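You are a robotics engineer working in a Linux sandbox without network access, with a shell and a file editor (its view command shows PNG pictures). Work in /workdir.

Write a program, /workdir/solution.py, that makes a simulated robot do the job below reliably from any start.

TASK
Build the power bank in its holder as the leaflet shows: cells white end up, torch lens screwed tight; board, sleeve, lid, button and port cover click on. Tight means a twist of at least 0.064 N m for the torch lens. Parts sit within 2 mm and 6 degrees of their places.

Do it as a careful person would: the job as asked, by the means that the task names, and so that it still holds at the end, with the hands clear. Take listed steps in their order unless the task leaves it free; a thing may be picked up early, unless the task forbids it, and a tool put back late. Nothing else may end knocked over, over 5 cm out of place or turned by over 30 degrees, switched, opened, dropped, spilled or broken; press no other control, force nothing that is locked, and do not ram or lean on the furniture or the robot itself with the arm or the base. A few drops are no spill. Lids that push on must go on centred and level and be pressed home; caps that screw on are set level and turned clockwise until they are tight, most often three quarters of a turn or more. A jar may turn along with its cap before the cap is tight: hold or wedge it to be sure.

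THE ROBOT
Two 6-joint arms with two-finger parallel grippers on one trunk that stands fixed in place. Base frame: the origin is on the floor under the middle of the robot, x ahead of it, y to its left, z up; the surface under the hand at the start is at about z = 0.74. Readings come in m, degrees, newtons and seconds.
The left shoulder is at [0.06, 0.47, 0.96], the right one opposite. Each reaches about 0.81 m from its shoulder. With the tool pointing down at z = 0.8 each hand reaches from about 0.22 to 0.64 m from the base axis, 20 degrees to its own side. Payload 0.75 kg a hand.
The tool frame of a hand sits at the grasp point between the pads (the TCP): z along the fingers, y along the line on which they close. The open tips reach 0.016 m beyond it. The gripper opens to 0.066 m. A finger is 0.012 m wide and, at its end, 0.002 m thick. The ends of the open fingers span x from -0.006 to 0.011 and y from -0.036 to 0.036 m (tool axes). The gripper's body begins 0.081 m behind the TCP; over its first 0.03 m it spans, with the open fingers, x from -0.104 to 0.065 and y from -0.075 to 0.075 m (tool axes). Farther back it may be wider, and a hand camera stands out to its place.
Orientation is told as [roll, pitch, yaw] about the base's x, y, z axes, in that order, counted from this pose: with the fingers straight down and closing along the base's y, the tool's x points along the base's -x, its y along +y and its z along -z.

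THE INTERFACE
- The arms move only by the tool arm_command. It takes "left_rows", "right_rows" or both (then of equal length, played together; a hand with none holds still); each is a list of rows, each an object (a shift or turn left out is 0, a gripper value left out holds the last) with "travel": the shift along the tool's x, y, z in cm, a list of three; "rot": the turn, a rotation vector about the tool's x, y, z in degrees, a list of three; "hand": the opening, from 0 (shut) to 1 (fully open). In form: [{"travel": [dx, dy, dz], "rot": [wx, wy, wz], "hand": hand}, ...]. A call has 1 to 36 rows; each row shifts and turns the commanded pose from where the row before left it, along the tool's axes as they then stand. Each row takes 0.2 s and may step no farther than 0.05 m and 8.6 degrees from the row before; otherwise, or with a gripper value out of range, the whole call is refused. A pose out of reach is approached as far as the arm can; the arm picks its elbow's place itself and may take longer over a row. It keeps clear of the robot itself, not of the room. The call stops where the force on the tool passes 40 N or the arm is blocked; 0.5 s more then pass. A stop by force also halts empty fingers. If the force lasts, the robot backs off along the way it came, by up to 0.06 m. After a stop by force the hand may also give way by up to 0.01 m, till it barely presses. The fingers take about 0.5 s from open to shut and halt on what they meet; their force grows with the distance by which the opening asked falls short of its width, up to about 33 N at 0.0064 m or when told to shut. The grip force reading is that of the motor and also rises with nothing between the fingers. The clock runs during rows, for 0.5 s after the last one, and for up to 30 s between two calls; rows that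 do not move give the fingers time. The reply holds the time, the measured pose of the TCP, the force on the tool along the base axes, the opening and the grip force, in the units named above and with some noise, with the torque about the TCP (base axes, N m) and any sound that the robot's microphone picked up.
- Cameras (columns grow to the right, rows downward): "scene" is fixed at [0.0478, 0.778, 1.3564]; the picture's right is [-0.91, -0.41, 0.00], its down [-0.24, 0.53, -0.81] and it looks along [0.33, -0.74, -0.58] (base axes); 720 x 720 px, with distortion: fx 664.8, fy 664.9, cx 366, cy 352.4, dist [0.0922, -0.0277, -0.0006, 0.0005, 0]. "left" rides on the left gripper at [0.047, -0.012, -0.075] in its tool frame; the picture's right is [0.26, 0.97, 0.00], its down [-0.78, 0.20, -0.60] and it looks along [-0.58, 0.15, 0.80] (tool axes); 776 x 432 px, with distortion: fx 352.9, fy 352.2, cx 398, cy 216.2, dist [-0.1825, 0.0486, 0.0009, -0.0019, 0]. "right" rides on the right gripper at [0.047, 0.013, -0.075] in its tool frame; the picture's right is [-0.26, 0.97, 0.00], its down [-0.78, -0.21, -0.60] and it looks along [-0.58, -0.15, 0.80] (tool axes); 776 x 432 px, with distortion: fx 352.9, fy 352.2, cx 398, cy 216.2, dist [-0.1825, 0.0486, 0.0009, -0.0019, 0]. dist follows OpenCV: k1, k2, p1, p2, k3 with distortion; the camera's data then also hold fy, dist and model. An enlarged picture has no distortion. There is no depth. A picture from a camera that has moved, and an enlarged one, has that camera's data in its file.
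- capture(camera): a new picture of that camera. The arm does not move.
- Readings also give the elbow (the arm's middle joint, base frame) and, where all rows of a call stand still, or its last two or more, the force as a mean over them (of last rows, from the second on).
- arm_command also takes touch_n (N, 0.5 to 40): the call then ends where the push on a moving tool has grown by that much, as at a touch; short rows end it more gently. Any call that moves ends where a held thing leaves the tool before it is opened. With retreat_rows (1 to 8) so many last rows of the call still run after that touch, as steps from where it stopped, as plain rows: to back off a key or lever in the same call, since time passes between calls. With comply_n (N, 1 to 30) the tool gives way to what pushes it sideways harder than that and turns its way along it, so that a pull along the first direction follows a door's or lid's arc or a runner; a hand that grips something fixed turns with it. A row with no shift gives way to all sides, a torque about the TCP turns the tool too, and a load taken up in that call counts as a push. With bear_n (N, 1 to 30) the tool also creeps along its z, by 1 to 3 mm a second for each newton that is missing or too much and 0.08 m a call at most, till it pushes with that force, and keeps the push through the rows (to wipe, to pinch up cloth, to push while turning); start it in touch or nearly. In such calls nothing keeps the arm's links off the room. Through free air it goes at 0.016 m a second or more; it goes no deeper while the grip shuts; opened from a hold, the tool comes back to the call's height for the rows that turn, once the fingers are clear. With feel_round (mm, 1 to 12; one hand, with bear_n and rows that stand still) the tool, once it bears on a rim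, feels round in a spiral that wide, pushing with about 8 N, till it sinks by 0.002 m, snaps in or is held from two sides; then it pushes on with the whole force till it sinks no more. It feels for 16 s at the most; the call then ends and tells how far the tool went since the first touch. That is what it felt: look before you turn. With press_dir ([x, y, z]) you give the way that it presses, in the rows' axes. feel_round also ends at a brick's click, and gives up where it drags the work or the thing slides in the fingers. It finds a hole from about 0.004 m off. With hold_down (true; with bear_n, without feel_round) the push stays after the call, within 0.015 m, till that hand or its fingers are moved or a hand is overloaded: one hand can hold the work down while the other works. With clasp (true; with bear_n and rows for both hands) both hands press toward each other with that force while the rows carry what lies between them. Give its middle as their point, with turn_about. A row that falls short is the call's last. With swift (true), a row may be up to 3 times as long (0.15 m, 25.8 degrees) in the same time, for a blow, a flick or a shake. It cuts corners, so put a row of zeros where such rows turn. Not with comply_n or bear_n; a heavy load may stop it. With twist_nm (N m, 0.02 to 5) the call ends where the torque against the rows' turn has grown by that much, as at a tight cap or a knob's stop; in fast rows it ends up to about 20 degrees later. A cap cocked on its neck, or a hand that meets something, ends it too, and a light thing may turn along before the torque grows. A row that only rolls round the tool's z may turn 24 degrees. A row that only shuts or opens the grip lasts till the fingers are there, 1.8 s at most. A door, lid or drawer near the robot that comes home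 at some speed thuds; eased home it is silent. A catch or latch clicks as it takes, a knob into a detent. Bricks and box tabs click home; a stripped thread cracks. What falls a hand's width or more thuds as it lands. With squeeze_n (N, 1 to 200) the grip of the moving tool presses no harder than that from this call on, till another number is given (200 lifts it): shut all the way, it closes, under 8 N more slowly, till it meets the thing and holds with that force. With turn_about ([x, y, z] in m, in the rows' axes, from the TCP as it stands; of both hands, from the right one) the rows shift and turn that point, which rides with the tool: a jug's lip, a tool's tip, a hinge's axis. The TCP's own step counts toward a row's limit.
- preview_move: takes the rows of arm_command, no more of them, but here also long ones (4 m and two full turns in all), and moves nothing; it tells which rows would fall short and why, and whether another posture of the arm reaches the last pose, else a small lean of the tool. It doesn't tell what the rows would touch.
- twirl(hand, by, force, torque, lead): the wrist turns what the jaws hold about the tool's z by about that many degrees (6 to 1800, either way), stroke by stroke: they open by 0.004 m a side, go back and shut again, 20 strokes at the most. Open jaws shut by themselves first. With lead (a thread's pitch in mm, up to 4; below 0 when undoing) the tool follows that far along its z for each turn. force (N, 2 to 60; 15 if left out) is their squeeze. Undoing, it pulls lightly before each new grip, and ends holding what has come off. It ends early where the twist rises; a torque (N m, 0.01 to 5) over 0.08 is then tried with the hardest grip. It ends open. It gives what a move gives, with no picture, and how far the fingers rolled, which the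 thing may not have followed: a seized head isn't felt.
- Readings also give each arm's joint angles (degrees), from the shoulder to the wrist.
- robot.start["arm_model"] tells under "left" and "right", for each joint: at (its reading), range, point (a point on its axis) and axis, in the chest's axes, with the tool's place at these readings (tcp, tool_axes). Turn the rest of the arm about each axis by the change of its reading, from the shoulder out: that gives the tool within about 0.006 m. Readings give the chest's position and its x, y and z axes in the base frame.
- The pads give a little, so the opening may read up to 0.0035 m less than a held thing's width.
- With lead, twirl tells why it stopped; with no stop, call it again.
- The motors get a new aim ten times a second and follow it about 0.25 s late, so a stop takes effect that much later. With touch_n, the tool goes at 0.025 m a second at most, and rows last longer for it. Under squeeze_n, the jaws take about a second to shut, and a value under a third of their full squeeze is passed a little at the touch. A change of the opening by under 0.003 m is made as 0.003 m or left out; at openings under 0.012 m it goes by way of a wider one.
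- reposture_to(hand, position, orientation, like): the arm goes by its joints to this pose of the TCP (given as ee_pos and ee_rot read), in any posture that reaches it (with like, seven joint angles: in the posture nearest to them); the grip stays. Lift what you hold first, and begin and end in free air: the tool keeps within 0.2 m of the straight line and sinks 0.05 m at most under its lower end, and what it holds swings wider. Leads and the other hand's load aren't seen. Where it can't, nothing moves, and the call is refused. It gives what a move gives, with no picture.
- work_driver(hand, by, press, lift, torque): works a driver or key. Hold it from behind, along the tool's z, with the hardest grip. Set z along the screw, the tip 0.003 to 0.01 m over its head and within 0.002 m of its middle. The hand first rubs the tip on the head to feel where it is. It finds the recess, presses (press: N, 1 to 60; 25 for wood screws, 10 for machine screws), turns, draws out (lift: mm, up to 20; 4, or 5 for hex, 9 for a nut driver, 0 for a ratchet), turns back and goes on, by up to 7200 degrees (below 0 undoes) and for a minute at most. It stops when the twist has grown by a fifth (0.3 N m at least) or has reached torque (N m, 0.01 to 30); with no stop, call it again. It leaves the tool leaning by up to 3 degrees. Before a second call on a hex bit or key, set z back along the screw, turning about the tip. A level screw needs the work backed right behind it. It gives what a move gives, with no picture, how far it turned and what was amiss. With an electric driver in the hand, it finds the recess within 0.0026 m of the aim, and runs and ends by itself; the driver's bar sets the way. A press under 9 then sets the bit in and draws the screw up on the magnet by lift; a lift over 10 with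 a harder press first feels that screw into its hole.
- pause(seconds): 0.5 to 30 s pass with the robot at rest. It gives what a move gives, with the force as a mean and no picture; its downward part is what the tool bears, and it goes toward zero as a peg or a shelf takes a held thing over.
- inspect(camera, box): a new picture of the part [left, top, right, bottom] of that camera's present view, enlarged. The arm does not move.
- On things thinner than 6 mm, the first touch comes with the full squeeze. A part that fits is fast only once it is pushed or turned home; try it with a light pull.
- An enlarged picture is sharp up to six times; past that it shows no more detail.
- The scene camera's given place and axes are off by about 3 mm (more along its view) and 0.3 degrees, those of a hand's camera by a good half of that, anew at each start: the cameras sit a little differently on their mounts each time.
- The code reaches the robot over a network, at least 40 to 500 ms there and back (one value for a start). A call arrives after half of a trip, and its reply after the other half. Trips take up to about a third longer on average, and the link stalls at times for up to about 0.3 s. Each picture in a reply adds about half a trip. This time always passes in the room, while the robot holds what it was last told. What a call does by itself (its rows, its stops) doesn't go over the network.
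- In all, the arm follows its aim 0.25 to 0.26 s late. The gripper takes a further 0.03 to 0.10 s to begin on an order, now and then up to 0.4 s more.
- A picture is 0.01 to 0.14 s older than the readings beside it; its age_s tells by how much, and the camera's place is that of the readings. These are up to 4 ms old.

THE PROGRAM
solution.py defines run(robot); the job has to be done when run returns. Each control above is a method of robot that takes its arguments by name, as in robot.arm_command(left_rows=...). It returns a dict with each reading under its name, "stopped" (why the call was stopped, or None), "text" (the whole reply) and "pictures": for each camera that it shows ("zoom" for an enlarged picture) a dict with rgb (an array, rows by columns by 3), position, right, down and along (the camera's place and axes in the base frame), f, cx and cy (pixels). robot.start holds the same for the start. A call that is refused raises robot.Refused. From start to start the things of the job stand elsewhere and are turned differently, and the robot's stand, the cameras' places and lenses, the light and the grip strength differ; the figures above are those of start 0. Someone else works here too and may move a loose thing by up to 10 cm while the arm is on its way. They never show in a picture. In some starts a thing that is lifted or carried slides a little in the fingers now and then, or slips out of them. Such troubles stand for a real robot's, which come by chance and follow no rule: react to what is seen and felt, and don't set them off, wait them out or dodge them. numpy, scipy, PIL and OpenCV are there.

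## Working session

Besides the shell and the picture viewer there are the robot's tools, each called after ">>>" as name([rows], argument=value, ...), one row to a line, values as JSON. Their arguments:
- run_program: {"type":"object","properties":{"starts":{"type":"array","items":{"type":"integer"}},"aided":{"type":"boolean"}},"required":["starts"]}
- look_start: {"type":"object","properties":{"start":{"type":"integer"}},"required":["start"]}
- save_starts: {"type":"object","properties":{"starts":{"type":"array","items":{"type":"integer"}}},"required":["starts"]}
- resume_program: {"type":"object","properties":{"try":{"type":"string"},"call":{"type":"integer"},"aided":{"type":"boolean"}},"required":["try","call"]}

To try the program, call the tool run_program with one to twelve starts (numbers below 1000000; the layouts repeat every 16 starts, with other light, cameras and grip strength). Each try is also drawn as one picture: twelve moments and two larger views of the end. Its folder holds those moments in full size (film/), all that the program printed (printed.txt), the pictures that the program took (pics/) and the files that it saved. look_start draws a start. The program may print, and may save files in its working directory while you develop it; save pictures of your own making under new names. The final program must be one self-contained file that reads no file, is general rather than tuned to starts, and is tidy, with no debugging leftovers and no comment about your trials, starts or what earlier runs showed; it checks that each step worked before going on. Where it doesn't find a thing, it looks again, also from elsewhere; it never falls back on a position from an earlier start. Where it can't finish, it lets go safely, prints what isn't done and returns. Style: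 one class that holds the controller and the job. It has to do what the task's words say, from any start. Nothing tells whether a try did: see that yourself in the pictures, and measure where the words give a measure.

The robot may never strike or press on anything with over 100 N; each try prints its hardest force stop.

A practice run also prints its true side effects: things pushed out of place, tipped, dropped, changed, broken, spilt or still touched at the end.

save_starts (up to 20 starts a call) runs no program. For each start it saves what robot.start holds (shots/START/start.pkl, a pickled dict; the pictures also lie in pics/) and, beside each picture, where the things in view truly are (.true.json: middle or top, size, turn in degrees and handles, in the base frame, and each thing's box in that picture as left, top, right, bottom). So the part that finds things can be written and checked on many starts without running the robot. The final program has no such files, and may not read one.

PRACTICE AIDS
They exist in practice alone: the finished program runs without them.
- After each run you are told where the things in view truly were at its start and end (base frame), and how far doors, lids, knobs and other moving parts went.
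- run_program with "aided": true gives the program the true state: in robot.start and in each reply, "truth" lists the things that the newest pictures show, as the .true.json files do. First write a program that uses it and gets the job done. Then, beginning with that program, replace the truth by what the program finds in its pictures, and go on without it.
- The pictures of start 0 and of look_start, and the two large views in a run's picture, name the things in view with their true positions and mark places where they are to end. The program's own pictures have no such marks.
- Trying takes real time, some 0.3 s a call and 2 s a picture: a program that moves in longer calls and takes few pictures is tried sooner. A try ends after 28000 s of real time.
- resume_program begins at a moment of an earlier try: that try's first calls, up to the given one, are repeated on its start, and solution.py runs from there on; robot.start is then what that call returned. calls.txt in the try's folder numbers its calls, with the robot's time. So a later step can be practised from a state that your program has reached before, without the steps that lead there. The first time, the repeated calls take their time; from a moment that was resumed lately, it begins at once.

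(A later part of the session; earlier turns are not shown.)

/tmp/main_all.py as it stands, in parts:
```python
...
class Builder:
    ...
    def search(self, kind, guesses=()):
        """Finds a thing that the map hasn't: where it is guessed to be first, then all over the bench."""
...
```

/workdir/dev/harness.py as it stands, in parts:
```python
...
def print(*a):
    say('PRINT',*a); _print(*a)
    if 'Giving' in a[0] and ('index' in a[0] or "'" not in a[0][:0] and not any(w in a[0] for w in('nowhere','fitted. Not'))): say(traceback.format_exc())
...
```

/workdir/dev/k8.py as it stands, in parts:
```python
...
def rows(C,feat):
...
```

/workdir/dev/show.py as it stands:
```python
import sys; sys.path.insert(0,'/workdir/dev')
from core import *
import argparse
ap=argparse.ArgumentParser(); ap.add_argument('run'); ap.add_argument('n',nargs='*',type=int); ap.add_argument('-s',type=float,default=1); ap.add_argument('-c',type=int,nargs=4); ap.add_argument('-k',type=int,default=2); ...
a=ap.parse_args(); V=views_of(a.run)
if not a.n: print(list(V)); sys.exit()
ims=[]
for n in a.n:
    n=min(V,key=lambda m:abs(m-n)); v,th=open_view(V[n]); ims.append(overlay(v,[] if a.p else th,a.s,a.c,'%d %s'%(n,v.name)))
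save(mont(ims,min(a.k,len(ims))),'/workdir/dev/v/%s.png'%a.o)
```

```bash
cd /workdir; grep -A14 "sleeve left" runs/028_start57/log.txt | cut -c1-150; grep -A14 "sleeve left" runs/031_start81/log.txt | cut -c1-150; python3 dev/show.py runs/031_start81 697 700 703 706 -k 2 -p -o b; python3 dev/show.py runs/028_start57 664 667 670 673 -k 2 -p -o c
```

```text
PRINT Trying again: the sleeve left the fingers.
666 1106s ROUND sleeve [480.2 100.7 787.8 0.4 -1.3 -89.6]
668 1114s look l deep?:179/0.25/3 red?:78/0.06/0 holder:42/0.67/3 shallow?:66/0.42/25 cell?:29/0.00/0 
670 1117s look l red?:53/0.38/23 holder:32/0.94/5 
672 1120s look l deep?:151/0.30/19 red?:73/0.25/0 holder:37/0.81/1 cell?:29/0.00/0 cell?:35/0.54/2 
674 1122s look l deep?:147/0.12/13 red?:77/0.10/3 holder:35/0.91/1 shallow?:69/0.14/1 cell?:39/0.33/4 
676 1124s look l deep?:83/0.00/0 red?:32/0.22/4 holder?:57/0.32/1 cell?:26/0.00/0 cell?:30/0.00/0 
676 1124s NOT FOUND  cpu 5
678 1131s look l holder?:13/0.69/0 
680 1132s look l holder?:0/0.00/0 
682 1134s look l deep?:51/0.53/10 holder:23/1.00/0 
684 1135s look l deep?:149/0.32/16 red?:80/0.10/1 holder:20/0.85/1 shallow?:27/0.11/0 cell?:33/0.00/0 
686 1137s look l holder?:0/0.00/0 
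688 1139s look l  
690 1141s look l  
PRINT Trying again: the sleeve left the fingers.
695 1172s ROUND sleeve [344.0 -338.2 740.8 -0.3 0.7 89.8]
698 1178s look r deep?:11/0.82/0 
701 1184s look r  
704 1192s look r deep?:0/0.00/0 
706 1194s look r  
709 1199s look r  
709 1199s NOT FOUND  cpu 4
713 1212s look l deep:69/0.49/1 shallow?:39/0.21/0 
715 1214s look l deep:23/0.43/0 
717 1216s look l deep?:0/0.00/0 
719 1217s look l deep:144/0.48/1 shallow?:63/0.02/0 
721 1219s look l deep:112/0.37/0 shallow?:82/0.15/0 
723 1220s look l  
725 1223s look l  
```

View /workdir/dev/v/b.png

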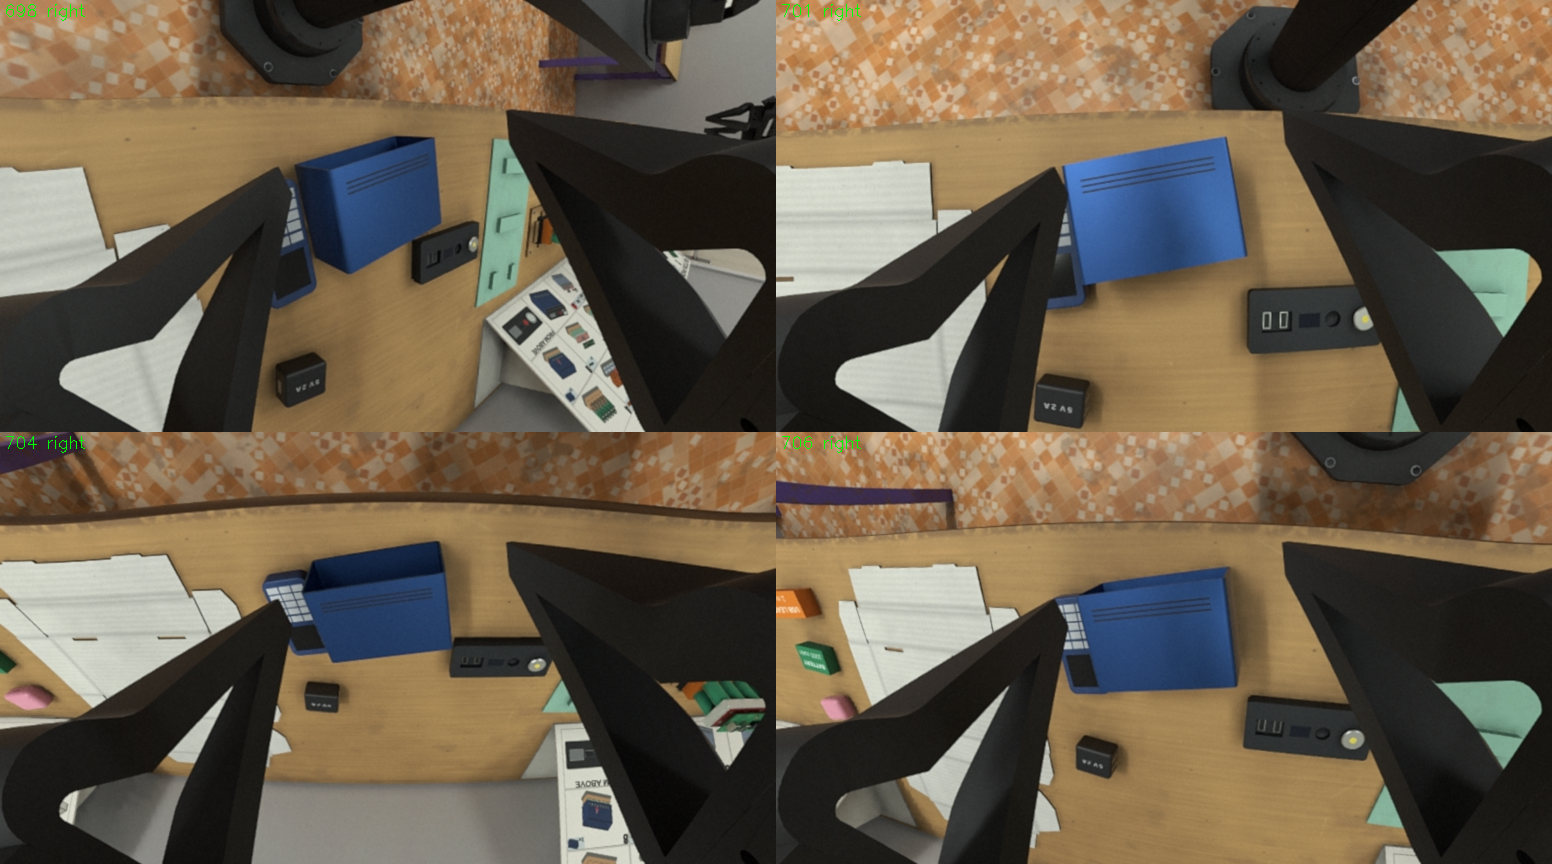

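View /workdir/dev/v/c.png

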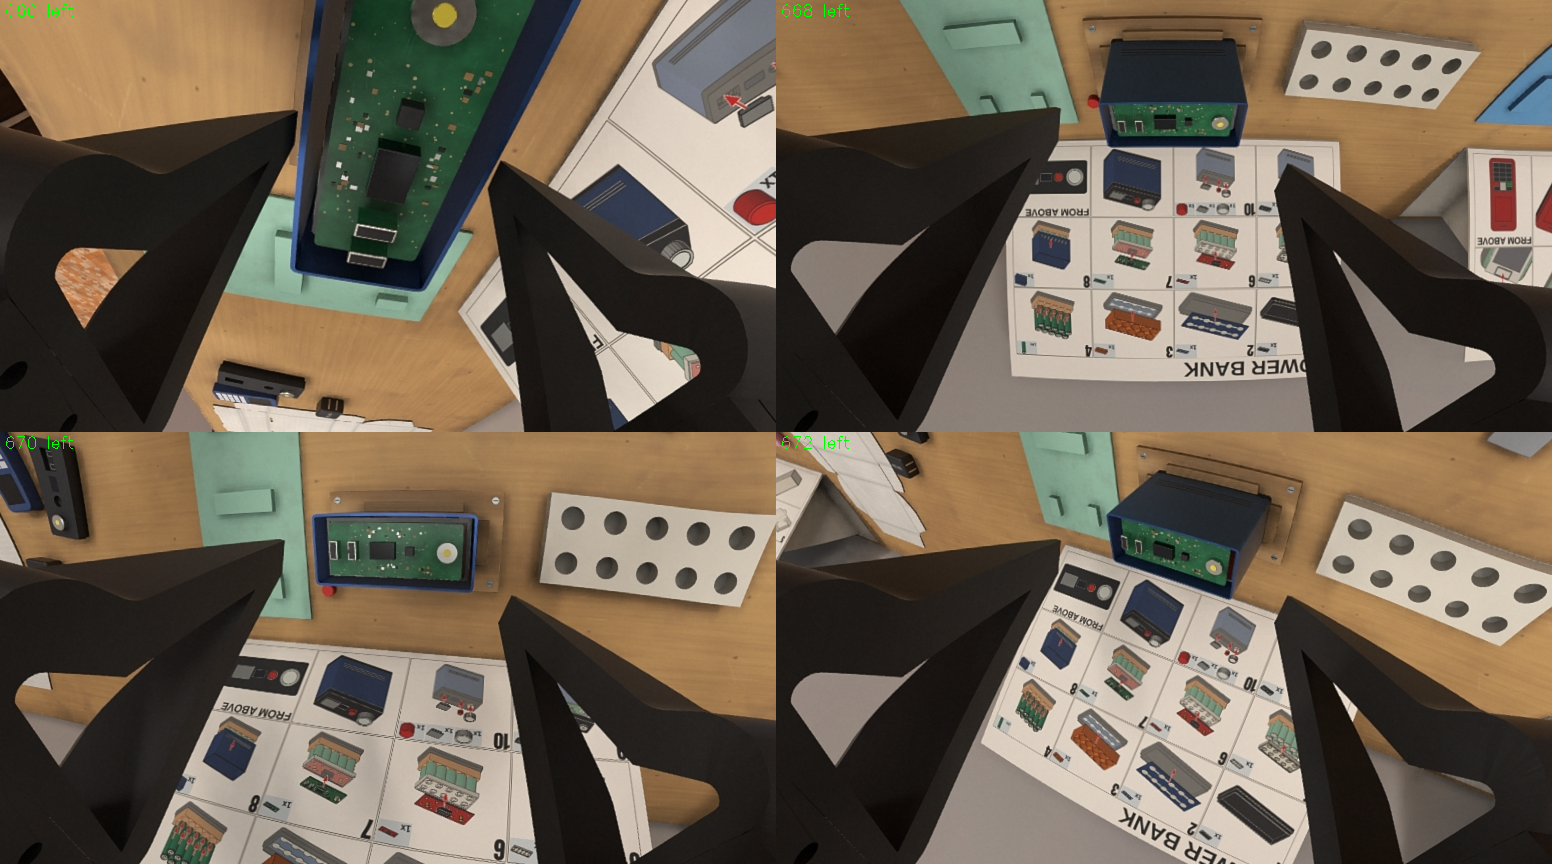

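```bash
cd /workdir; for s in 97 101 105; do echo == $s; grep -B12 -A9 "shallow isn't" runs/032_start$s/log.txt | cut -c1-170 | sed 's/ cpu.*//'; done
```

```text
== 97
341 586s look l deep:146/0.70/0 rack?:146/0.34/23 cell:48/1.00/1 
341 586s REL cell [-0.1 -1.2 0.5 -0.4 -0.0 0.0] 
344 594s look l rack?:295/1.00/252 cell:42/1.00/1 cell:43/0.98/0 cell:42/1.00/0 cell:21/0.95/0 cell:40/1.00/0 cell:54/0.98/1 cell:43/1.00/0 cell:21/0.90/0 cell:42/0.98/0 
346 598s look l rack?:256/0.30/36 cell:20/0.95/1 cell:41/0.90/0 cell:34/0.91/0 cell:20/0.90/0 cell:20/0.95/0 cell:35/0.83/0 cell:52/0.98/0 cell:20/0.95/0 cell:44/0.89/0 c
348 600s look l rack?:204/0.18/8 cell:20/1.00/0 cell:31/0.97/0 cell:47/0.87/0 cell:20/0.90/0 cell:20/1.00/0 cell:31/0.97/0 cell:46/0.98/1 cell:20/0.95/0 cell:53/0.96/0 ce
350 603s look l rack?:155/0.41/15 cell:20/1.00/0 cell:29/1.00/0 cell:39/0.82/0 cell:20/1.00/0 cell:20/0.95/0 cell:29/0.79/0 cell:44/1.00/0 cell:21/0.95/0 cell:51/0.80/0 c
352 606s look l rack?:147/0.20/6 cell:40/0.97/0 cell:28/0.93/0 cell:41/0.85/0 cell:28/1.00/0 cell:28/0.89/0 cell:26/0.88/0 cell:41/0.88/1 cell:26/0.92/0 cell:41/0.80/0 ce
352 606s AUDIT absent 0
352 606s PLAN shallow [448.5 -348.6 739.5 -0.6 -0.3 15.5] right relay [368.8 60.0 740.0 0.0 0.0 45.0] cost 9.2 lean -16 at [0.0 0.0 7.2]
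357 623s look r shallow:207/1.00/4 
359 626s look r shallow?:261/0.00/0 
361 628s look r shallow?:241/0.00/0 
PRINT Trying again: the shallow isn't where it should be.
362 630s ROUND shallow [448.0 -348.8 739.5 -0.5 -0.2 15.5]
365 639s look r deep?:0/0.00/0 
368 645s look r deep?:0/0.00/0 
371 654s look r deep?:0/0.00/0 
375 665s look r  
378 672s look r  
378 672s FOUND [396.8 -316.2 739.9 -0.1 0.1 10.3]
378 672s PLAN shallow [396.8 -316.2 739.9 -0.1 0.1 10.3] right relay [368.3 60.0 740.0 0.0 0.0 45.0] cost 9.5 lean 16 at [0.0 0.0 7.2]
381 681s look r shallow:346/1.00/0 
== 101
375 551s look l deep:107/0.53/2 cell:22/1.00/0 
375 551s REL cell [0.0 -0.0 -0.6 0.1 0.2 0.0] 
378 558s look l cell:20/1.00/0 cell:41/1.00/0 cell:31/0.90/0 cell:34/0.88/0 cell:44/1.00/0 cell:20/0.95/0 cell:52/1.00/0 cell:37/0.95/0 cell:20/0.95/0 cell:21/0.95/0 
380 561s look l cell:48/0.98/0 cell:38/0.92/0 cell:68/0.99/0 cell:68/0.93/0 cell:61/0.93/0 cell:61/0.98/0 cell:49/0.92/0 cell:48/0.81/1 cell:35/0.74/1 cell:23/0.96/0 
382 564s look l cell:44/0.98/1 cell:31/0.94/0 cell:41/0.98/0 cell:52/1.00/0 cell:20/1.00/0 cell:20/0.90/0 cell:35/0.91/0 cell:38/0.92/0 cell:20/0.90/0 cell:20/0.85/0 
384 566s look l cell:51/0.84/0 cell:29/0.90/0 cell:29/1.00/0 cell:44/0.98/0 cell:20/1.00/0 cell:20/0.95/0 cell:40/0.78/0 cell:29/0.90/0 cell:20/1.00/0 cell:20/0.95/0 
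386 568s look l cell:44/0.77/0 cell:27/0.89/0 cell:28/0.89/0 cell:42/1.00/0 cell:41/1.00/1 cell:29/0.93/1 cell:41/0.78/0 cell:30/0.93/0 cell:28/0.96/0 cell:26/0.92/0 
386 568s AUDIT absent 0
386 568s PLAN shallow [413.2 -183.9 739.8 -0.1 -0.1 60.3] right relay [429.7 120.0 740.0 0.0 0.0 60.0] cost 13.3 lean -24 at [-30.0 0.0 6.9]
391 585s look r deep:144/0.97/2 shallow:254/1.00/4 
393 588s look r deep:147/0.93/1 shallow?:328/0.01/1 
395 590s look r deep:146/0.90/0 shallow?:303/0.00/0 lid?:82/0.52/1 
PRINT Trying again: the shallow isn't where it should be.
396 592s ROUND shallow [412.8 -184.3 739.7 -0.1 -0.1 60.2]
399 598s look r deep?:0/0.00/0 
402 606s look r deep?:0/0.00/0 
405 612s look r deep?:0/0.00/0 
408 619s look r  
411 626s look r deep?:0/0.00/0 
411 626s FOUND [465.1 -187.9 739.4 -0.1 -0.2 60.9]
411 626s PLAN shallow [465.1 -187.9 739.4 -0.1 -0.2 60.9] right relay [369.5 -160.0 740.0 0.0 0.0 120.0] cost 12.2 lean 8 at [-0.0 0.0 7.4]
414 636s look r deep?:6/0.83/0 shallow:303/1.00/1 
== 105
335 498s look l cell:43/1.00/0 cell:54/0.91/0 cell:43/0.93/0 cell:21/0.95/0 cell:40/1.00/0 cell:23/0.91/0 cell:46/0.98/0 cell:42/0.95/1 cell:55/1.00/0 cell:42/1.00/0 
337 501s look l cell:41/0.78/0 cell:40/0.85/0 cell:57/0.88/1 cell:50/0.86/0 cell:49/0.78/1 cell:40/0.97/0 cell:59/0.95/0 cell:60/1.00/1 cell:48/0.75/0 cell:63/1.00/0 
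339 504s look l cell:38/0.92/0 cell:32/0.81/0 cell:52/0.96/1 cell:20/0.85/0 cell:20/0.95/0 cell:20/0.80/0 cell:34/0.88/0 cell:20/0.95/0 cell:42/0.93/0 cell:44/0.93/0 
341 506s look l cell:29/0.97/0 cell:29/0.86/0 cell:44/1.00/0 cell:20/0.90/0 cell:20/1.00/0 cell:21/0.95/0 cell:41/0.76/0 cell:20/1.00/0 cell:29/0.93/0 cell:51/0.80/0 
343 509s look l cell:27/0.93/0 cell:26/0.92/0 cell:40/0.95/0 cell:29/0.90/0 cell:27/0.89/0 cell:27/0.96/0 cell:42/0.79/0 cell:42/0.98/0 cell:28/0.82/0 cell:41/0.80/0 
343 509s AUDIT absent 0
343 509s PLAN shallow [422.5 -242.7 739.8 -0.3 0.1 160.8] right direct cost 6.1 lean 40 at [30.0 0.0 6.9]
349 530s look r deep:141/0.74/5 
349 530s PLAN shallow [422.4 -242.8 739.8 -0.2 0.1 160.8] right direct cost 6.0 lean 40 at [30.0 0.0 6.9]
353 544s look r deep?:0/0.00/0 shallow:350/0.99/3 
355 546s look r shallow?:304/0.02/0 
357 548s look r shallow?:323/0.02/0 
PRINT Trying again: the shallow isn't where it should be.
358 549s ROUND shallow [422.3 -242.8 739.8 -0.2 0.1 160.8]
361 558s look r deep?:0/0.00/0 
364 566s look r deep:29/0.97/0 
367 573s look r deep?:0/0.00/0 
370 579s look r  
373 586s look r deep?:0/0.00/0 
373 586s FOUND [355.2 -192.8 739.7 0.1 -0.1 159.7]
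373 586s PLAN shallow [355.2 -192.8 739.7 0.1 -0.1 159.7] right direct cost 7.3 lean 40 at [42.0 0.0 6.9]
376 595s look r shallow:350/1.00/0 
```

```bash
cd /workdir; echo == 105; grep -B10 -A12 "missed the cover" runs/032_start105/log.txt | cut -c1-170 | sed 's/ cpu.*//'; echo == 106;  grep -B16 -A12 -E "button isn't|cover left" runs/032_start106/log.txt | cut -c1-170 | sed 's/ cpu.*//'
```

```text
== 105
676 1163s stroke 8 True [-0.02, -0.14, -0.02]
    f 677 [-0.5 1.1 0.1 0.1 -0.1 -7.6] F [-0.3 -0.6 -0.3]
678 1166s SEC lens True [0.0 0.0 0.0 0.0 0.0 -0.0]
678 1166s PLAN cover [357.0 308.7 740.0 -2.7 1.0 79.4] left direct cost 3.0 lean 8 at [-0.0 0.0 6.6]
681 1171s look l lid:207/0.86/3 cover:96/0.96/1 
681 1171s PLAN cover [357.0 308.7 740.1 -2.7 0.8 79.4] left direct cost 3.0 lean 8 at [-0.0 0.0 6.6]
685 1182s look l lid?:0/0.00/0 cover:96/1.00/2 
687 1184s look l cover:68/1.00/2 
689 1186s look l cover:68/0.94/1 
690 1188s steer 1 [-0.9 1.6 -0.4 0.0 0.2 0.3]
PRINT Trying again: the fingers missed the cover.
693 1192s ROUND cover [357.0 308.6 740.1 -2.6 0.8 79.3]
697 1202s look l lid:49/1.00/2 
700 1208s look l lid?:0/0.00/0 
703 1215s look l lid?:0/0.00/0 
706 1220s look l lid?:0/0.00/0 
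709 1226s look l lid?:0/0.00/0 
709 1226s FOUND [367.7 307.8 740.6 -1.2 3.2 79.5]
709 1226s PLAN cover [367.7 307.8 740.6 -1.2 3.2 79.5] left direct cost 3.2 lean -8 at [0.0 0.0 6.6]
712 1234s look l lid?:0/0.00/0 cover:68/1.00/3 
714 1236s look l cover:68/1.00/7 
716 1238s look l cover:96/0.99/8 
717 1240s steer 1 [-1.2 1.6 -0.1 0.1 0.2 0.2]
PRINT Trying again: the fingers missed the cover.
720 1244s ROUND cover [367.8 307.8 739.6 1.0 1.9 79.5]
724 1255s look l lid:58/1.00/1 
727 1261s look l lid?:0/0.00/0 
730 1268s look l lid?:0/0.00/0 
733 1274s look l lid?:0/0.00/0 
736 1280s look l lid?:0/0.00/0 
736 1280s FOUND [379.7 306.6 740.5 -0.2 3.6 79.5]
736 1280s PLAN cover [379.7 306.6 740.5 -0.2 3.6 79.5] left direct cost 3.5 lean 24 at [0.0 0.0 6.9]
739 1288s look l cover:68/1.00/1 
741 1290s look l cover:68/1.00/0 
743 1291s look l cover:68/1.00/0 
745 1295s steer 2 [-1.2 1.1 1.0 0.3 0.5 -0.3] [0.8 0.1 0.7 -0.1 -0.1 0.0]
== 106
767 1415s attach lens width 26.4 7.5
   ! 768 ['stopped in row 3 (left hand): the torque grew by the amount asked; the commanded pose is now the measured one']
    f 769 [-0.3 -1.7 0.3 -0.0 -0.3 -11.7] F [1.8 -1.8 -1.3]
769 1418s stroke 12 True [0.02, 0.0, -0.01]
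    f 770 [-0.4 -1.7 0.3 -0.0 -0.3 -11.8] F [1.4 -1.6 -0.3]
771 1420s SEC lens True [0.0 0.0 0.0 0.0 0.0 0.0]
771 1420s PLAN cover [443.7 401.2 741.4 -2.2 1.0 26.2] left direct cost 4.9 lean 32 at [0.0 0.0 6.9]
775 1434s look l rack?:41/0.15/2 lid:149/1.00/4 
775 1434s PLAN cover [443.7 401.2 741.4 -2.2 1.0 26.2] left direct cost 4.8 lean 32 at [0.0 0.0 6.9]
778 1442s look l rack?:30/0.03/0 cover:76/1.00/1 
780 1445s look l cover:76/1.00/0 
782 1447s look l cover:96/1.00/2 
784 1451s steer 2 [0.8 -0.2 0.9 -0.1 -0.2 0.1] [-0.4 0.2 -0.4 0.1 0.0 0.2]
785 1452s attach cover width 26.7 27.9
787 1454s look l cover:56/0.95/1 hand[-0.0 -0.6 0.2 0.0 0.0 -0.1]
   ! 789 ['stopped in row 31 (left hand): the held thing left the tool; the commanded pose is now the measured one']
PRINT Trying again: the cover left the fingers.
790 1464s ROUND cover [579.8 65.5 840.6 0.0 0.0 -90.3]
793 1473s look l rack?:295/0.32/18 lid:228/0.79/1 
795 1476s look l rack?:245/0.19/9 lid:230/0.96/3 
797 1478s look l rack?:233/0.33/15 lid:254/0.73/1 
799 1480s look l rack?:130/0.27/8 lid:241/0.89/1 
799 1480s FOUND [579.6 81.4 845.4 -0.2 4.1 -56.6]
799 1480s PLAN cover [579.6 81.4 845.4 -0.2 4.1 -56.6] left direct cost 7.0 lean 48 at [0.0 0.0 6.9]
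802 1490s look l lid:107/0.95/1 cover:68/0.87/3 
804 1491s look l lid:111/0.99/1 cover:68/0.94/2 
807 1498s steer 3 [0.3 -0.1 1.6 -0.1 -0.3 -0.1] [-0.2 0.1 -0.6 -0.0 0.3 0.2]
808 1499s attach cover width 19.0 28.1
810 1501s look l lid:59/0.97/1 cover:54/0.94/4 hand[-0.3 -0.7 -0.1 -0.1 0.5 0.5]
--
    p 819 [0.3 0.2 -2.3] F [4.9 -2.9 4.6]
   push 26
    p 820 [0.0 -0.0 -0.1] F [4.1 -2.7 8.8]
   ! 821 ['heard: snap']
    p 821 [0.2 -0.3 -1.4] F [7.0 -4.6 13.9]
    p 822 [0.2 -0.3 -1.2] F [-0.7 1.2 3.0]
    f 823 [-0.4 0.5 1.0 0.1 0.3 0.9] F [-1.4 1.1 1.4]
825 1523s look l lid:70/1.00/0 cover:68/1.00/1 
825 1523s REL cover [0.2 -0.3 0.6 -0.2 0.1 1.4] snapped
825 1523s SEC cover True [0.2 -0.3 0.6 -0.2 0.1 1.4]
825 1523s PLAN button [459.9 347.5 740.2 -0.1 -0.3 -9.4] left direct cost 3.1 lean 24 at [0.0 0.0 7.2]
828 1528s look l rack?:128/0.30/8 lid:142/1.00/2 
828 1528s PLAN button [459.9 347.5 740.2 -0.1 -0.3 -9.5] left direct cost 3.1 lean 24 at [0.0 0.0 7.2]
831 1537s look l rack?:75/0.24/3 button:39/1.00/0 
833 1539s look l rack?:43/0.00/0 button?:40/0.00/0 
835 1541s look l rack?:55/0.02/0 button?:40/0.00/0 
PRINT Trying again: the button isn't where it should be.
836 1543s ROUND button [459.9 347.5 740.2 -0.1 -0.3 -9.5]
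839 1548s look l rack?:295/0.25/5 lid?:9/0.00/0 
842 1555s look l rack?:271/0.11/9 lid?:0/0.00/0 
845 1562s look l rack?:273/0.27/19 lid?:0/0.00/0 
848 1569s look l rack?:276/0.91/82 lid?:0/0.00/0 
851 1577s look l rack?:295/0.28/32 lid?:0/0.00/0 
851 1577s FOUND [410.1 284.5 740.7 -0.1 0.1 3.6]
851 1577s PLAN button [410.1 284.5 740.7 -0.1 0.1 3.6] left direct cost 4.0 lean -24 at [-0.0 0.0 7.2]
854 1585s look l rack?:170/0.69/89 lid:181/0.60/0 button:22/1.00/0 
856 1588s look l rack?:47/0.00/0 lid:69/0.99/28 button:45/1.00/1 
858 1590s look l lid?:0/0.00/0 button:39/1.00/1 
861 1596s steer 3 [-1.2 -0.0 -1.5 -0.0 0.1 -0.2] [-0.4 0.7 -0.2 0.1 0.0 0.2]
```

```bash
cd /workdir; grep -n "PLAN sleeve" runs/032_start103/log.txt | head -5; awk '/PLAN sleeve/{c++} c>=2' runs/032_start103/log.txt | cut -c1-150 | sed 's/ cpu.*//' | head -110
```

```text
354:628 1007s PLAN sleeve [587.6 -298.5 739.9 0.0 -0.0 -3.7] right relay [405.9 -20.0 740.0 0.0 0.0 60.0] cost 12.4 lean 0 at [0.0 0.0 74.0] cpu 1.5
367:652 1050s PLAN sleeve [406.3 -19.8 740.5 -0.0 0.3 60.0] left direct cost 5.1 lean 48 at [15.0 0.0 72.7] cpu 0.5
369:658 1072s PLAN sleeve [406.3 -19.7 740.3 -0.0 0.2 60.0] left direct cost 5.0 lean 48 at [15.0 0.0 72.7] cpu 0.6
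523:815 1279s PLAN sleeve [405.3 59.0 739.8 -0.0 0.2 60.1] left direct cost 7.5 lean 40 at [30.0 0.0 73.1] cpu 0.5
571:914 1434s PLAN sleeve [406.2 39.8 739.9 0.0 0.3 105.2] left direct cost 10.8 lean -40 at [-42.0 0.0 73.1] cpu 1.1
652 1050s PLAN sleeve [406.3 -19.8 740.5 -0.0 0.3 60.0] left direct cost 5.1 lean 48 at [15.0 0.0 72.7]
658 1072s look l holder:32/0.97/3 sleeve:334/0.98/1 
658 1072s PLAN sleeve [406.3 -19.7 740.3 -0.0 0.2 60.0] left direct cost 5.0 lean 48 at [15.0 0.0 72.7]
661 1077s look l holder?:0/0.00/0 sleeve:480/0.84/1 
663 1079s look l holder?:0/0.00/0 sleeve:396/0.80/1 
664 1081s steer 1 [0.4 -0.6 1.6 -0.1 0.2 0.3]
665 1083s attach sleeve width 50.8 33.4
667 1084s look l holder?:0/0.00/0 sleeve:388/0.95/2 hand[-0.6 -0.0 -0.0 0.1 0.1 -0.4]
670 1089s look l holder?:6/1.00/0 shallow:129/0.95/2 sleeve:388/0.98/0 hand[-0.6 -0.0 -0.0 0.1 0.1 -0.4]
    f 671 [-4.2 -0.1 67.5 0.0 0.5 -179.7] F [0.8 -0.6 0.4]
672 1091s look l holder?:6/1.00/0 shallow:128/0.99/3 sleeve:367/0.97/0 hand[-0.6 -0.0 -0.0 0.1 0.1 -0.4]
    f 673 [-2.2 -0.2 64.4 -0.2 0.0 -179.8] F [-4.3 2.3 2.3]
    f 674 [-3.9 -2.8 57.9 -0.3 0.6 179.7] F [-2.7 0.7 0.3]
    f 675 [-4.9 -2.8 50.4 -0.2 0.9 179.7] F [0.4 -0.5 0.6]
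    f 676 [-4.2 -3.2 41.3 -0.3 0.8 179.6] F [-0.7 0.1 0.4]
    f 677 [-4.5 -3.7 33.0 -0.5 1.0 179.5] F [1.1 -1.3 0.5]
    f 678 [-4.2 -3.0 26.2 -0.4 0.9 179.5] F [0.0 0.0 1.1]
    f 679 [-2.1 -0.2 25.0 -0.1 0.5 -180.0] F [-4.5 3.0 0.1]
680 1101s look l holder:13/0.92/0 shallow:128/0.41/1 sleeve:310/0.95/13 hand[-0.6 -0.0 -0.1 0.8 0.2 -0.4]
    f 681 [-1.5 -1.3 16.0 -0.4 0.4 179.9] F [-3.9 2.7 -0.6]
    f 682 [-2.2 -1.2 9.6 -0.1 0.4 179.8] F [0.1 0.0 -0.2]
    f 683 [-1.8 -0.1 9.4 -0.1 0.3 -179.9] F [-1.3 1.9 0.2]
684 1105s look l holder:19/0.95/0 shallow:74/0.77/0 sleeve:284/1.00/12 hand[-0.6 -0.0 -0.5 2.5 0.2 -0.3]
    f 685 [0.4 0.8 7.7 -0.1 -0.5 -179.9] F [-5.9 3.9 6.4]
    f 686 [-0.6 2.6 6.1 0.5 -0.5 179.9] F [0.4 1.5 3.3]
    f 687 [-0.3 1.5 7.4 0.3 -0.5 179.9] F [1.1 0.6 3.0]
    f 688 [-1.2 1.0 7.2 0.2 -0.4 -179.9] F [1.2 0.2 4.5]
    f 689 [-1.8 0.4 7.5 0.3 -0.2 179.9] F [8.7 -4.1 -2.0]
690 1114s look l holder:27/0.89/1 shallow:31/0.35/12 sleeve:280/1.00/3 hand[-0.6 -0.0 -0.7 2.8 0.8 -0.3]
    f 691 [-2.2 1.2 7.6 0.4 -0.1 179.9] F [-3.0 2.4 7.1]
    f 692 [-0.6 1.8 7.6 0.2 -0.3 -179.7] F [-4.6 2.4 6.3]
    f 693 [-1.2 0.9 7.7 0.4 -0.3 180.0] F [-4.2 2.3 5.4]
    f 694 [-1.1 1.0 7.7 0.2 -0.4 -180.0] F [-3.6 2.9 6.3]
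   push 9
    p 695 [-0.2 -0.5 -0.0] F [3.6 -0.9 11.0]
    p 696 [0.0 -0.3 -0.8] F [6.1 -3.1 4.7]
    f 697 [-1.9 0.8 10.0 0.8 0.2 180.0] F [-3.1 0.8 -1.3]
698 1124s look l holder:25/0.96/0 shallow?:41/0.07/2 sleeve:283/0.99/1 hand[-0.5 -0.1 -0.9 2.8 1.7 -0.3]
    f 699 [-0.8 0.9 7.2 0.5 -0.1 -180.0] F [-5.4 3.8 6.4]
    f 700 [0.3 1.4 7.4 0.5 -0.4 -179.7] F [0.1 1.5 6.1]
   push 9
    p 701 [-0.6 0.2 -0.0] F [6.6 -3.6 10.2]
    p 702 [-0.8 0.3 -0.5] F [6.7 -3.4 3.2]
    f 703 [-1.9 0.5 11.3 0.7 0.1 179.9] F [1.7 -0.3 -0.2]
704 1131s look l holder:26/1.00/0 shallow?:34/0.15/4 sleeve:278/0.99/2 hand[-0.5 -0.0 -1.1 2.9 2.2 -0.3]
    f 705 [-2.0 1.2 7.3 0.6 -0.2 180.0] F [-1.8 2.5 6.0]
    f 706 [-1.0 1.6 7.5 0.2 -0.4 -179.6] F [-4.3 4.2 6.0]
    f 707 [-1.3 1.0 7.7 0.5 0.0 -179.9] F [7.3 -3.7 -2.1]
708 1136s look l red?:69/0.06/5 holder:27/1.00/0 shallow:30/0.47/0 sleeve:281/1.00/1 hand[-0.5 -0.0 -1.1 2.9 2.7 -0.2]
    f 709 [0.1 0.9 7.3 0.6 -0.3 179.9] F [0.6 0.8 5.6]
   push 9
    p 710 [-0.3 0.1 -0.3] F [6.3 -4.1 10.5]
    p 711 [-0.2 0.0 -0.5] F [7.7 -4.5 1.9]
    f 712 [-2.1 0.6 11.9 0.9 -0.2 180.0] F [-2.0 0.8 -1.8]
713 1141s look l red?:57/0.16/6 holder:25/1.00/0 shallow?:38/0.16/9 sleeve:286/0.98/5 hand[-0.4 -0.1 -1.0 1.8 3.2 -0.3]
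    f 714 [-2.4 -0.5 6.4 0.7 -0.2 -179.8] F [1.6 0.5 4.4]
    f 715 [0.0 -0.7 6.5 0.3 -0.2 -179.8] F [1.2 2.2 3.5]
    f 716 [-0.2 -0.7 6.6 0.1 -0.4 -180.0] F [-4.0 2.6 5.8]
   push 9
    p 717 [-0.4 0.3 -0.0] F [3.7 -1.5 10.0]
    p 718 [-0.3 0.2 -0.1] F [5.7 -3.4 2.8]
    f 719 [-1.2 -0.8 9.5 0.1 0.1 179.9] F [-4.1 1.3 -0.9]
720 1150s look l red?:54/0.22/0 holder:25/1.00/0 shallow:79/0.42/0 sleeve:275/0.99/7 hand[-0.4 -0.1 -1.5 3.1 3.7 -0.3]
    f 721 [-0.8 1.0 7.5 0.6 -0.3 -180.0] F [-4.3 3.5 5.6]
    f 722 [-0.4 0.9 7.6 0.2 -0.4 -180.0] F [-3.7 3.3 6.4]
   push 9
    p 723 [-0.2 0.0 -0.2] F [4.9 -2.6 10.8]
    p 724 [-0.1 0.0 -0.3] F [6.4 -3.2 2.5]
    f 725 [-1.7 0.8 11.0 0.5 0.1 -179.9] F [0.1 0.8 -1.5]
726 1157s look l red?:65/0.14/1 holder:26/1.00/0 shallow?:42/0.17/1 sleeve:287/0.99/16 hand[-0.4 -0.1 -1.3 2.5 4.2 -0.3]
    f 727 [-0.5 0.1 6.8 0.7 -0.6 -180.0] F [2.2 1.6 7.4]
   push 9
    p 728 [-0.3 0.1 -0.1] F [4.2 -1.1 11.3]
    p 729 [-0.1 -0.0 -0.2] F [4.8 -1.6 1.8]
    f 730 [-2.1 -0.4 9.8 0.8 0.2 -179.9] F [-2.8 1.8 -1.5]
731 1162s look l holder:24/1.00/1 shallow:45/0.60/4 sleeve:266/0.98/3 hand[-0.4 -0.0 -1.8 3.4 4.8 -0.2]
    f 732 [-0.9 1.8 7.6 0.5 -0.2 -179.8] F [-5.1 3.1 7.2]
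    f 733 [0.0 0.9 12.3 0.5 -0.3 179.9] F [7.0 -2.1 -4.1]
734 1165s look l red?:63/0.13/2 holder:27/1.00/0 shallow:30/0.63/0 sleeve:291/0.98/3 hand[-0.3 -0.1 -1.6 2.5 5.0 -0.2]
    f 735 [0.6 0.2 7.2 0.3 -0.4 180.0] F [-2.1 1.7 5.8]
    f 736 [0.4 0.3 7.0 0.7 -0.4 180.0] F [2.8 1.9 6.6]
    f 737 [1.6 0.8 7.0 0.2 -0.4 180.0] F [-5.2 4.4 7.2]
   push 9
    p 738 [-0.6 -0.0 -0.1] F [4.4 -3.2 10.2]
    p 739 [-0.5 -0.3 -0.4] F [5.1 -2.2 1.9]
    f 740 [-1.4 0.0 8.6 0.4 0.1 -180.0] F [-1.1 0.9 -0.1]
741 1174s look l holder:25/1.00/0 shallow:27/0.41/0 sleeve:246/0.96/1 hand[-0.3 -0.1 -1.8 2.5 5.7 -0.2]
    f 742 [-1.5 0.0 7.0 0.5 -0.3 -180.0] F [-2.3 2.0 5.2]
   push 9
    p 743 [-0.2 0.2 -0.3] F [4.9 -2.6 11.0]
    p 744 [-0.1 0.0 -0.7] F [5.6 -2.0 3.9]
    f 745 [-1.9 -0.0 10.0 0.6 0.1 -179.9] F [-2.1 1.0 -1.0]
746 1179s look l red?:61/0.28/1 holder:25/1.00/0 shallow?:111/0.24/2 sleeve:314/0.98/1 hand[-0.3 -0.1 -1.9 2.5 6.4 -0.2]
    f 747 [-0.3 0.1 7.1 0.7 -0.1 180.0] F [-3.0 2.2 4.9]
    f 748 [0.6 0.1 7.1 0.3 -0.2 179.8] F [-0.7 1.0 5.2]
    f 749 [-0.4 -0.1 6.8 0.5 -0.3 -179.9] F [-1.9 3.0 4.9]
   push 9
    p 750 [-0.3 -0.2 0.0] F [3.1 -0.1 10.9]
    p 751 [-0.3 -0.4 -0.2] F [4.6 -1.7 4.6]
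    f 752 [-1.5 -0.1 9.2 0.5 0.1 -180.0] F [-1.4 1.2 -0.7]
753 1188s look l holder:25/1.00/0 shallow?:3/0.67/0 sleeve:315/0.94/0 hand[-0.3 -0.1 -1.9 2.5 6.5 -0.2]
    f 754 [2.0 -0.0 7.2 0.3 -0.3 -179.8] F [0.9 1.7 3.2]
   push 9
    p 755 [-0.3 -0.0 -0.2] F [5.3 -1.1 9.4]
    p 756 [-0.2 -0.1 -0.6] F [8.6 -4.3 2.5]
    f 757 [-1.3 -0.3 11.0 0.4 -0.1 -179.9] F [-2.3 0.9 -0.7]
758 1193s look l holder:25/1.00/1 shallow?:32/0.25/0 sleeve:316/0.95/0 hand[-0.2 -0.1 -1.9 2.4 6.6 -0.2]
    f 759 [-1.2 -0.2 6.9 0.2 -0.4 -179.9] F [-4.9 4.4 6.3]
   push 9
    p 760 [-0.2 0.1 0.1] F [4.6 -0.7 11.4]
```

```bash
cd /workdir; cat > dev/k32.py <<'E'
import re,sys,numpy as np
for d in sys.argv[1:]:
    L=open(d+'/log.txt').read().split('\n'); on=False; rows=[]; lean=None
    for l in L:
        if 'PLAN sleeve' in l and 'direct' in l: on=True; rows=[]; lean=re.search(r'(left|right).*lean (-?\d+)',l).groups()
        if on and l.startswith('    f '):
            rows.append([float(x) for x in re.search(r'\[(.*?)\]',l).group(1).split()])
        if on and ('REL' in l or 'PRINT' in l) and rows:
            r=np.array(rows); m=r[(r[:,2]>24)&(r[:,2]<62)]
            if len(m): print(d[5:],int(d.split('start')[1])%16,lean,'n',len(r),' '.join('(%.0f,%.0f)'%tuple(x[:2]) for x in m[:8]), l[-30:] if 'PRINT' in l else '')
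            on=False
E
python3 dev/k32.py runs/031_start* runs/032_start*
```

```text
031_start82 2 ('right', '40') n 71 (1,-0) (3,-0) (4,-1) (1,-0) (2,1) (-0,1) ain: the sleeve doesn't go on.
031_start82 2 ('right', '32') n 16 (4,-1) (4,-2) (3,-1) (4,-2) (4,-1) (4,-1) (2,-2) 
031_start83 3 ('right', '40') n 11 (1,-0) (2,-0) (2,-1) (1,-1) (-0,-1) (0,-1) 
031_start84 4 ('right', '40') n 14 (4,0) (4,-0) (4,-1) (4,-0) (1,0) 
031_start85 5 ('left', '8') n 13 (0,-1) (-0,-2) (0,-1) (0,-1) (-0,-1) (0,-1) (1,1) 
031_start86 6 ('left', '-8') n 18 (-1,-1) (-1,-1) (-1,-1) (-1,-2) (-1,-1) (-1,-0) (-0,-1) 
031_start87 7 ('left', '48') n 53 (-3,-6) (-3,-8) (-3,-6) (-3,-6) (-3,-5) (1,-2) (-1,-1) (0,-1) ain: the sleeve doesn't go in.
031_start87 7 ('left', '48') n 53 (-2,-6) (-3,-8) (-3,-6) (-3,-6) (-2,-7) (-0,-2) (0,-1) (2,-1) ain: the sleeve doesn't go in.
031_start87 7 ('left', '-48') n 56 (-4,-7) (-3,-7) (-3,-5) (-3,-4) (-2,-3) (-2,-2) (-0,-0) (-2,-2) ain: the sleeve doesn't go in.
031_start87 7 ('left', '-48') n 55 (-5,-2) (-3,-1) (-4,-4) (-4,-4) ain: the sleeve doesn't go on.
031_start87 7 ('left', '48') n 54 (-1,-5) (-2,-6) (-2,-7) (-2,-6) (-1,-3) (0,-3) (2,-3) (3,-3) ain: the sleeve doesn't go in.
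031_start87 7 ('left', '40') n 31 (-3,-9) (-2,-6) (-2,-6) (-2,-7) (-1,-4) (-2,-6) (-0,-3) (0,-3) 
031_start88 8 ('right', '-16') n 12 (2,-4) (2,-4) (2,-2) (2,-4) (3,-4) (2,-3) (-1,-2) 
031_start90 10 ('left', '32') n 32 (-1,-7) (-2,-8) (-2,-8) (-2,-7) (-2,-7) (-0,-3) 
031_start91 11 ('left', '32') n 16 (-2,-2) (-4,-3) (-3,-2) (-2,-2) (-2,-4) (-1,-2) 
032_start100 4 ('right', '40') n 14 (1,-2) (2,-3) (1,-1) (1,-2) (1,-2) (-0,-1) 
032_start101 5 ('left', '8') n 13 (-2,-2) (-3,-3) (-2,-2) (-2,-3) (-2,-2) (-2,-2) (0,1) 
032_start102 6 ('left', '-8') n 15 (-2,-2) (-2,-1) (-2,-2) (-2,-2) (-2,-0) (-2,-1) (0,-0) 
032_start103 7 ('left', '48') n 65 (-4,-3) (-5,-3) (-4,-3) (-4,-4) (-4,-3) (-2,-0) ain: the sleeve doesn't go on.
032_start104 8 ('right', '16') n 13 (1,-3) (1,-2) (1,-2) (1,-3) (2,-4) (1,-2) (0,-1) 
032_start105 9 ('right', '40') n 14 (1,-2) (3,-3) (1,-1) (3,-5) (-1,-1) 
032_start106 10 ('left', '32') n 18 (-3,-1) (-4,-2) (-4,-2) (-3,-2) (-4,-1) (-4,-0) (-2,-1) 
032_start107 11 ('left', '32') n 12 (-3,-2) (-3,-3) (-3,-2) (-4,-1) (-3,-2) (0,-0) 
032_start96 0 ('left', '-8') n 13 (-1,-3) (-1,-3) (-2,-3) (-2,-3) (-1,-2) (-2,-3) (1,-1) 
032_start97 1 ('left', '16') n 12 (-2,-1) (-4,-3) (-2,-2) (-2,-1) (-2,-1) (-2,-1) (-1,-1) 
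032_start98 2 ('right', '40') n 17 (2,-1) (2,-2) (2,-1) (2,-2) (3,-2) (2,-0) 
032_start99 3 ('right', '40') n 12 (1,-2) (2,-2) (2,-2) (2,-2) (2,-2) (0,-2) 
```

```bash
cd /workdir; cat dev/k23.py; python3 dev/k23.py runs/032_start103 668 684; python3 dev/k23.py runs/031_start90 0 0 | head -1
```

```text
import sys; sys.path.insert(0,'/workdir/dev')
from core import *
def aims(d):
    T=loadall(d+'/tape.pkl'); st=T[0][3]; aim={h:read_pose(st,h) for h in HANDS}; out=[]
    chest=pose(np.array(st['chest axes']).T,st['chest position']); sh={h:apply(chest,st['arm_model'][h]['point'][1]) for h in HANDS}
    for n,name,kw,r in T[1:]:
        if name=='reposture_to':
            ro,pi,ya=np.array(kw['orientation'])*DEG; aim[kw['hand']]=pose(rot_z(ya)@rot_y(pi)@rot_x(ro)@DOWN,kw['position'])
        if name=='arm_command':
            for h in HANDS:
                rows=kw.get(h+'_rows')
                if not rows: continue
                for row in rows: aim[h]=aim[h]@pose(rotation(np.round(row['rot'],2)*DEG),np.round(row['travel'],2)/100)
                out.append(Record(n=n,h=h,rows=rows,aim=aim[h],read=read_pose(r,h),sh=sh[h],r=r))
    return out
if __name__=='__main__':
    for c in aims(sys.argv[1]):
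        if int(sys.argv[2])<=c.n<=int(sys.argv[3]):
            qa,qr=joints_for(c.sh,c.aim),joints_for(c.sh,c.read); dr,fr=looseness(c.sh,qr)
            print(c.n,len(c.rows),'aim',fmt(c.aim[:3,3]*1000),'read',fmt(c.read[:3,3]*1000),'read-aim q',np.round((qr-qa)/DEG,2),'model sh %.2f %.2f'%((dr[1]-fr[1])/DEG,(dr[1]+fr[1])/DEG),'q1 %.0f'%(qr[1]/DEG))
669 18 aim [575.1 73.3 906.9] read [574.4 75.4 899.6] read-aim q [0.03 0.41 0.22 0.56 0.13 0.02] model sh 0.33 2.32 q1 56
671 3 aim [574.1 72.1 898.1] read [573.7 75.8 889.2] read-aim q [ 0.15  0.17  0.98  0.5  -0.37  0.06] model sh 0.33 2.31 q1 56
673 6 aim [574.3 73.0 889.7] read [573.7 74.5 886.1] read-aim q [ 0.09  0.1   0.39  0.02  0.   -0.15] model sh 0.33 2.31 q1 57
674 6 aim [574.1 72.5 889.2] read [571.5 75.6 880.0] read-aim q [ 0.09  0.16  1.13  0.25 -0.05  0.41] model sh 0.33 2.31 q1 57
675 4 aim [572.6 74.4 879.2] read [571.1 76.2 872.7] read-aim q [-0.01  0.12  0.73  0.38 -0.21  0.04] model sh 0.33 2.31 q1 57
676 4 aim [573.0 74.6 872.2] read [570.8 75.5 863.7] read-aim q [-0.11  0.39  0.57  0.38 -0.2   0.08] model sh 0.33 2.31 q1 58
677 4 aim [573.1 74.6 864.1] read [570.6 75.7 855.5] read-aim q [-0.12  0.56  0.15  0.66  0.21 -0.29] model sh 0.33 2.31 q1 59
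678 4 aim [573.2 74.5 856.5] read [571.0 75.4 848.7] read-aim q [-0.14  0.68 -0.27  0.82  0.42 -0.52] model sh 0.33 2.31 q1 60
679 2 aim [576.0 69.2 860.5] read [573.1 73.7 847.3] read-aim q [ 0.07  0.58  0.76  0.95  0.15 -0.37] model sh 0.33 2.32 q1 60
681 6 aim [574.8 70.7 848.6] read [572.4 73.2 838.0] read-aim q [ 0.01  0.63  0.38  0.56  0.1  -0.05] model sh 0.33 2.32 q1 61
682 4 aim [574.3 71.7 839.4] read [572.0 73.8 831.8] read-aim q [-0.03  0.14  0.86  0.42 -0.25  0.32] model sh 0.33 2.32 q1 62
683 2 aim [576.2 68.8 844.1] read [573.0 73.5 831.5] read-aim q [ 0.11  0.31  1.27  0.68 -0.17  0.17] model sh 0.33 2.32 q1 62
```

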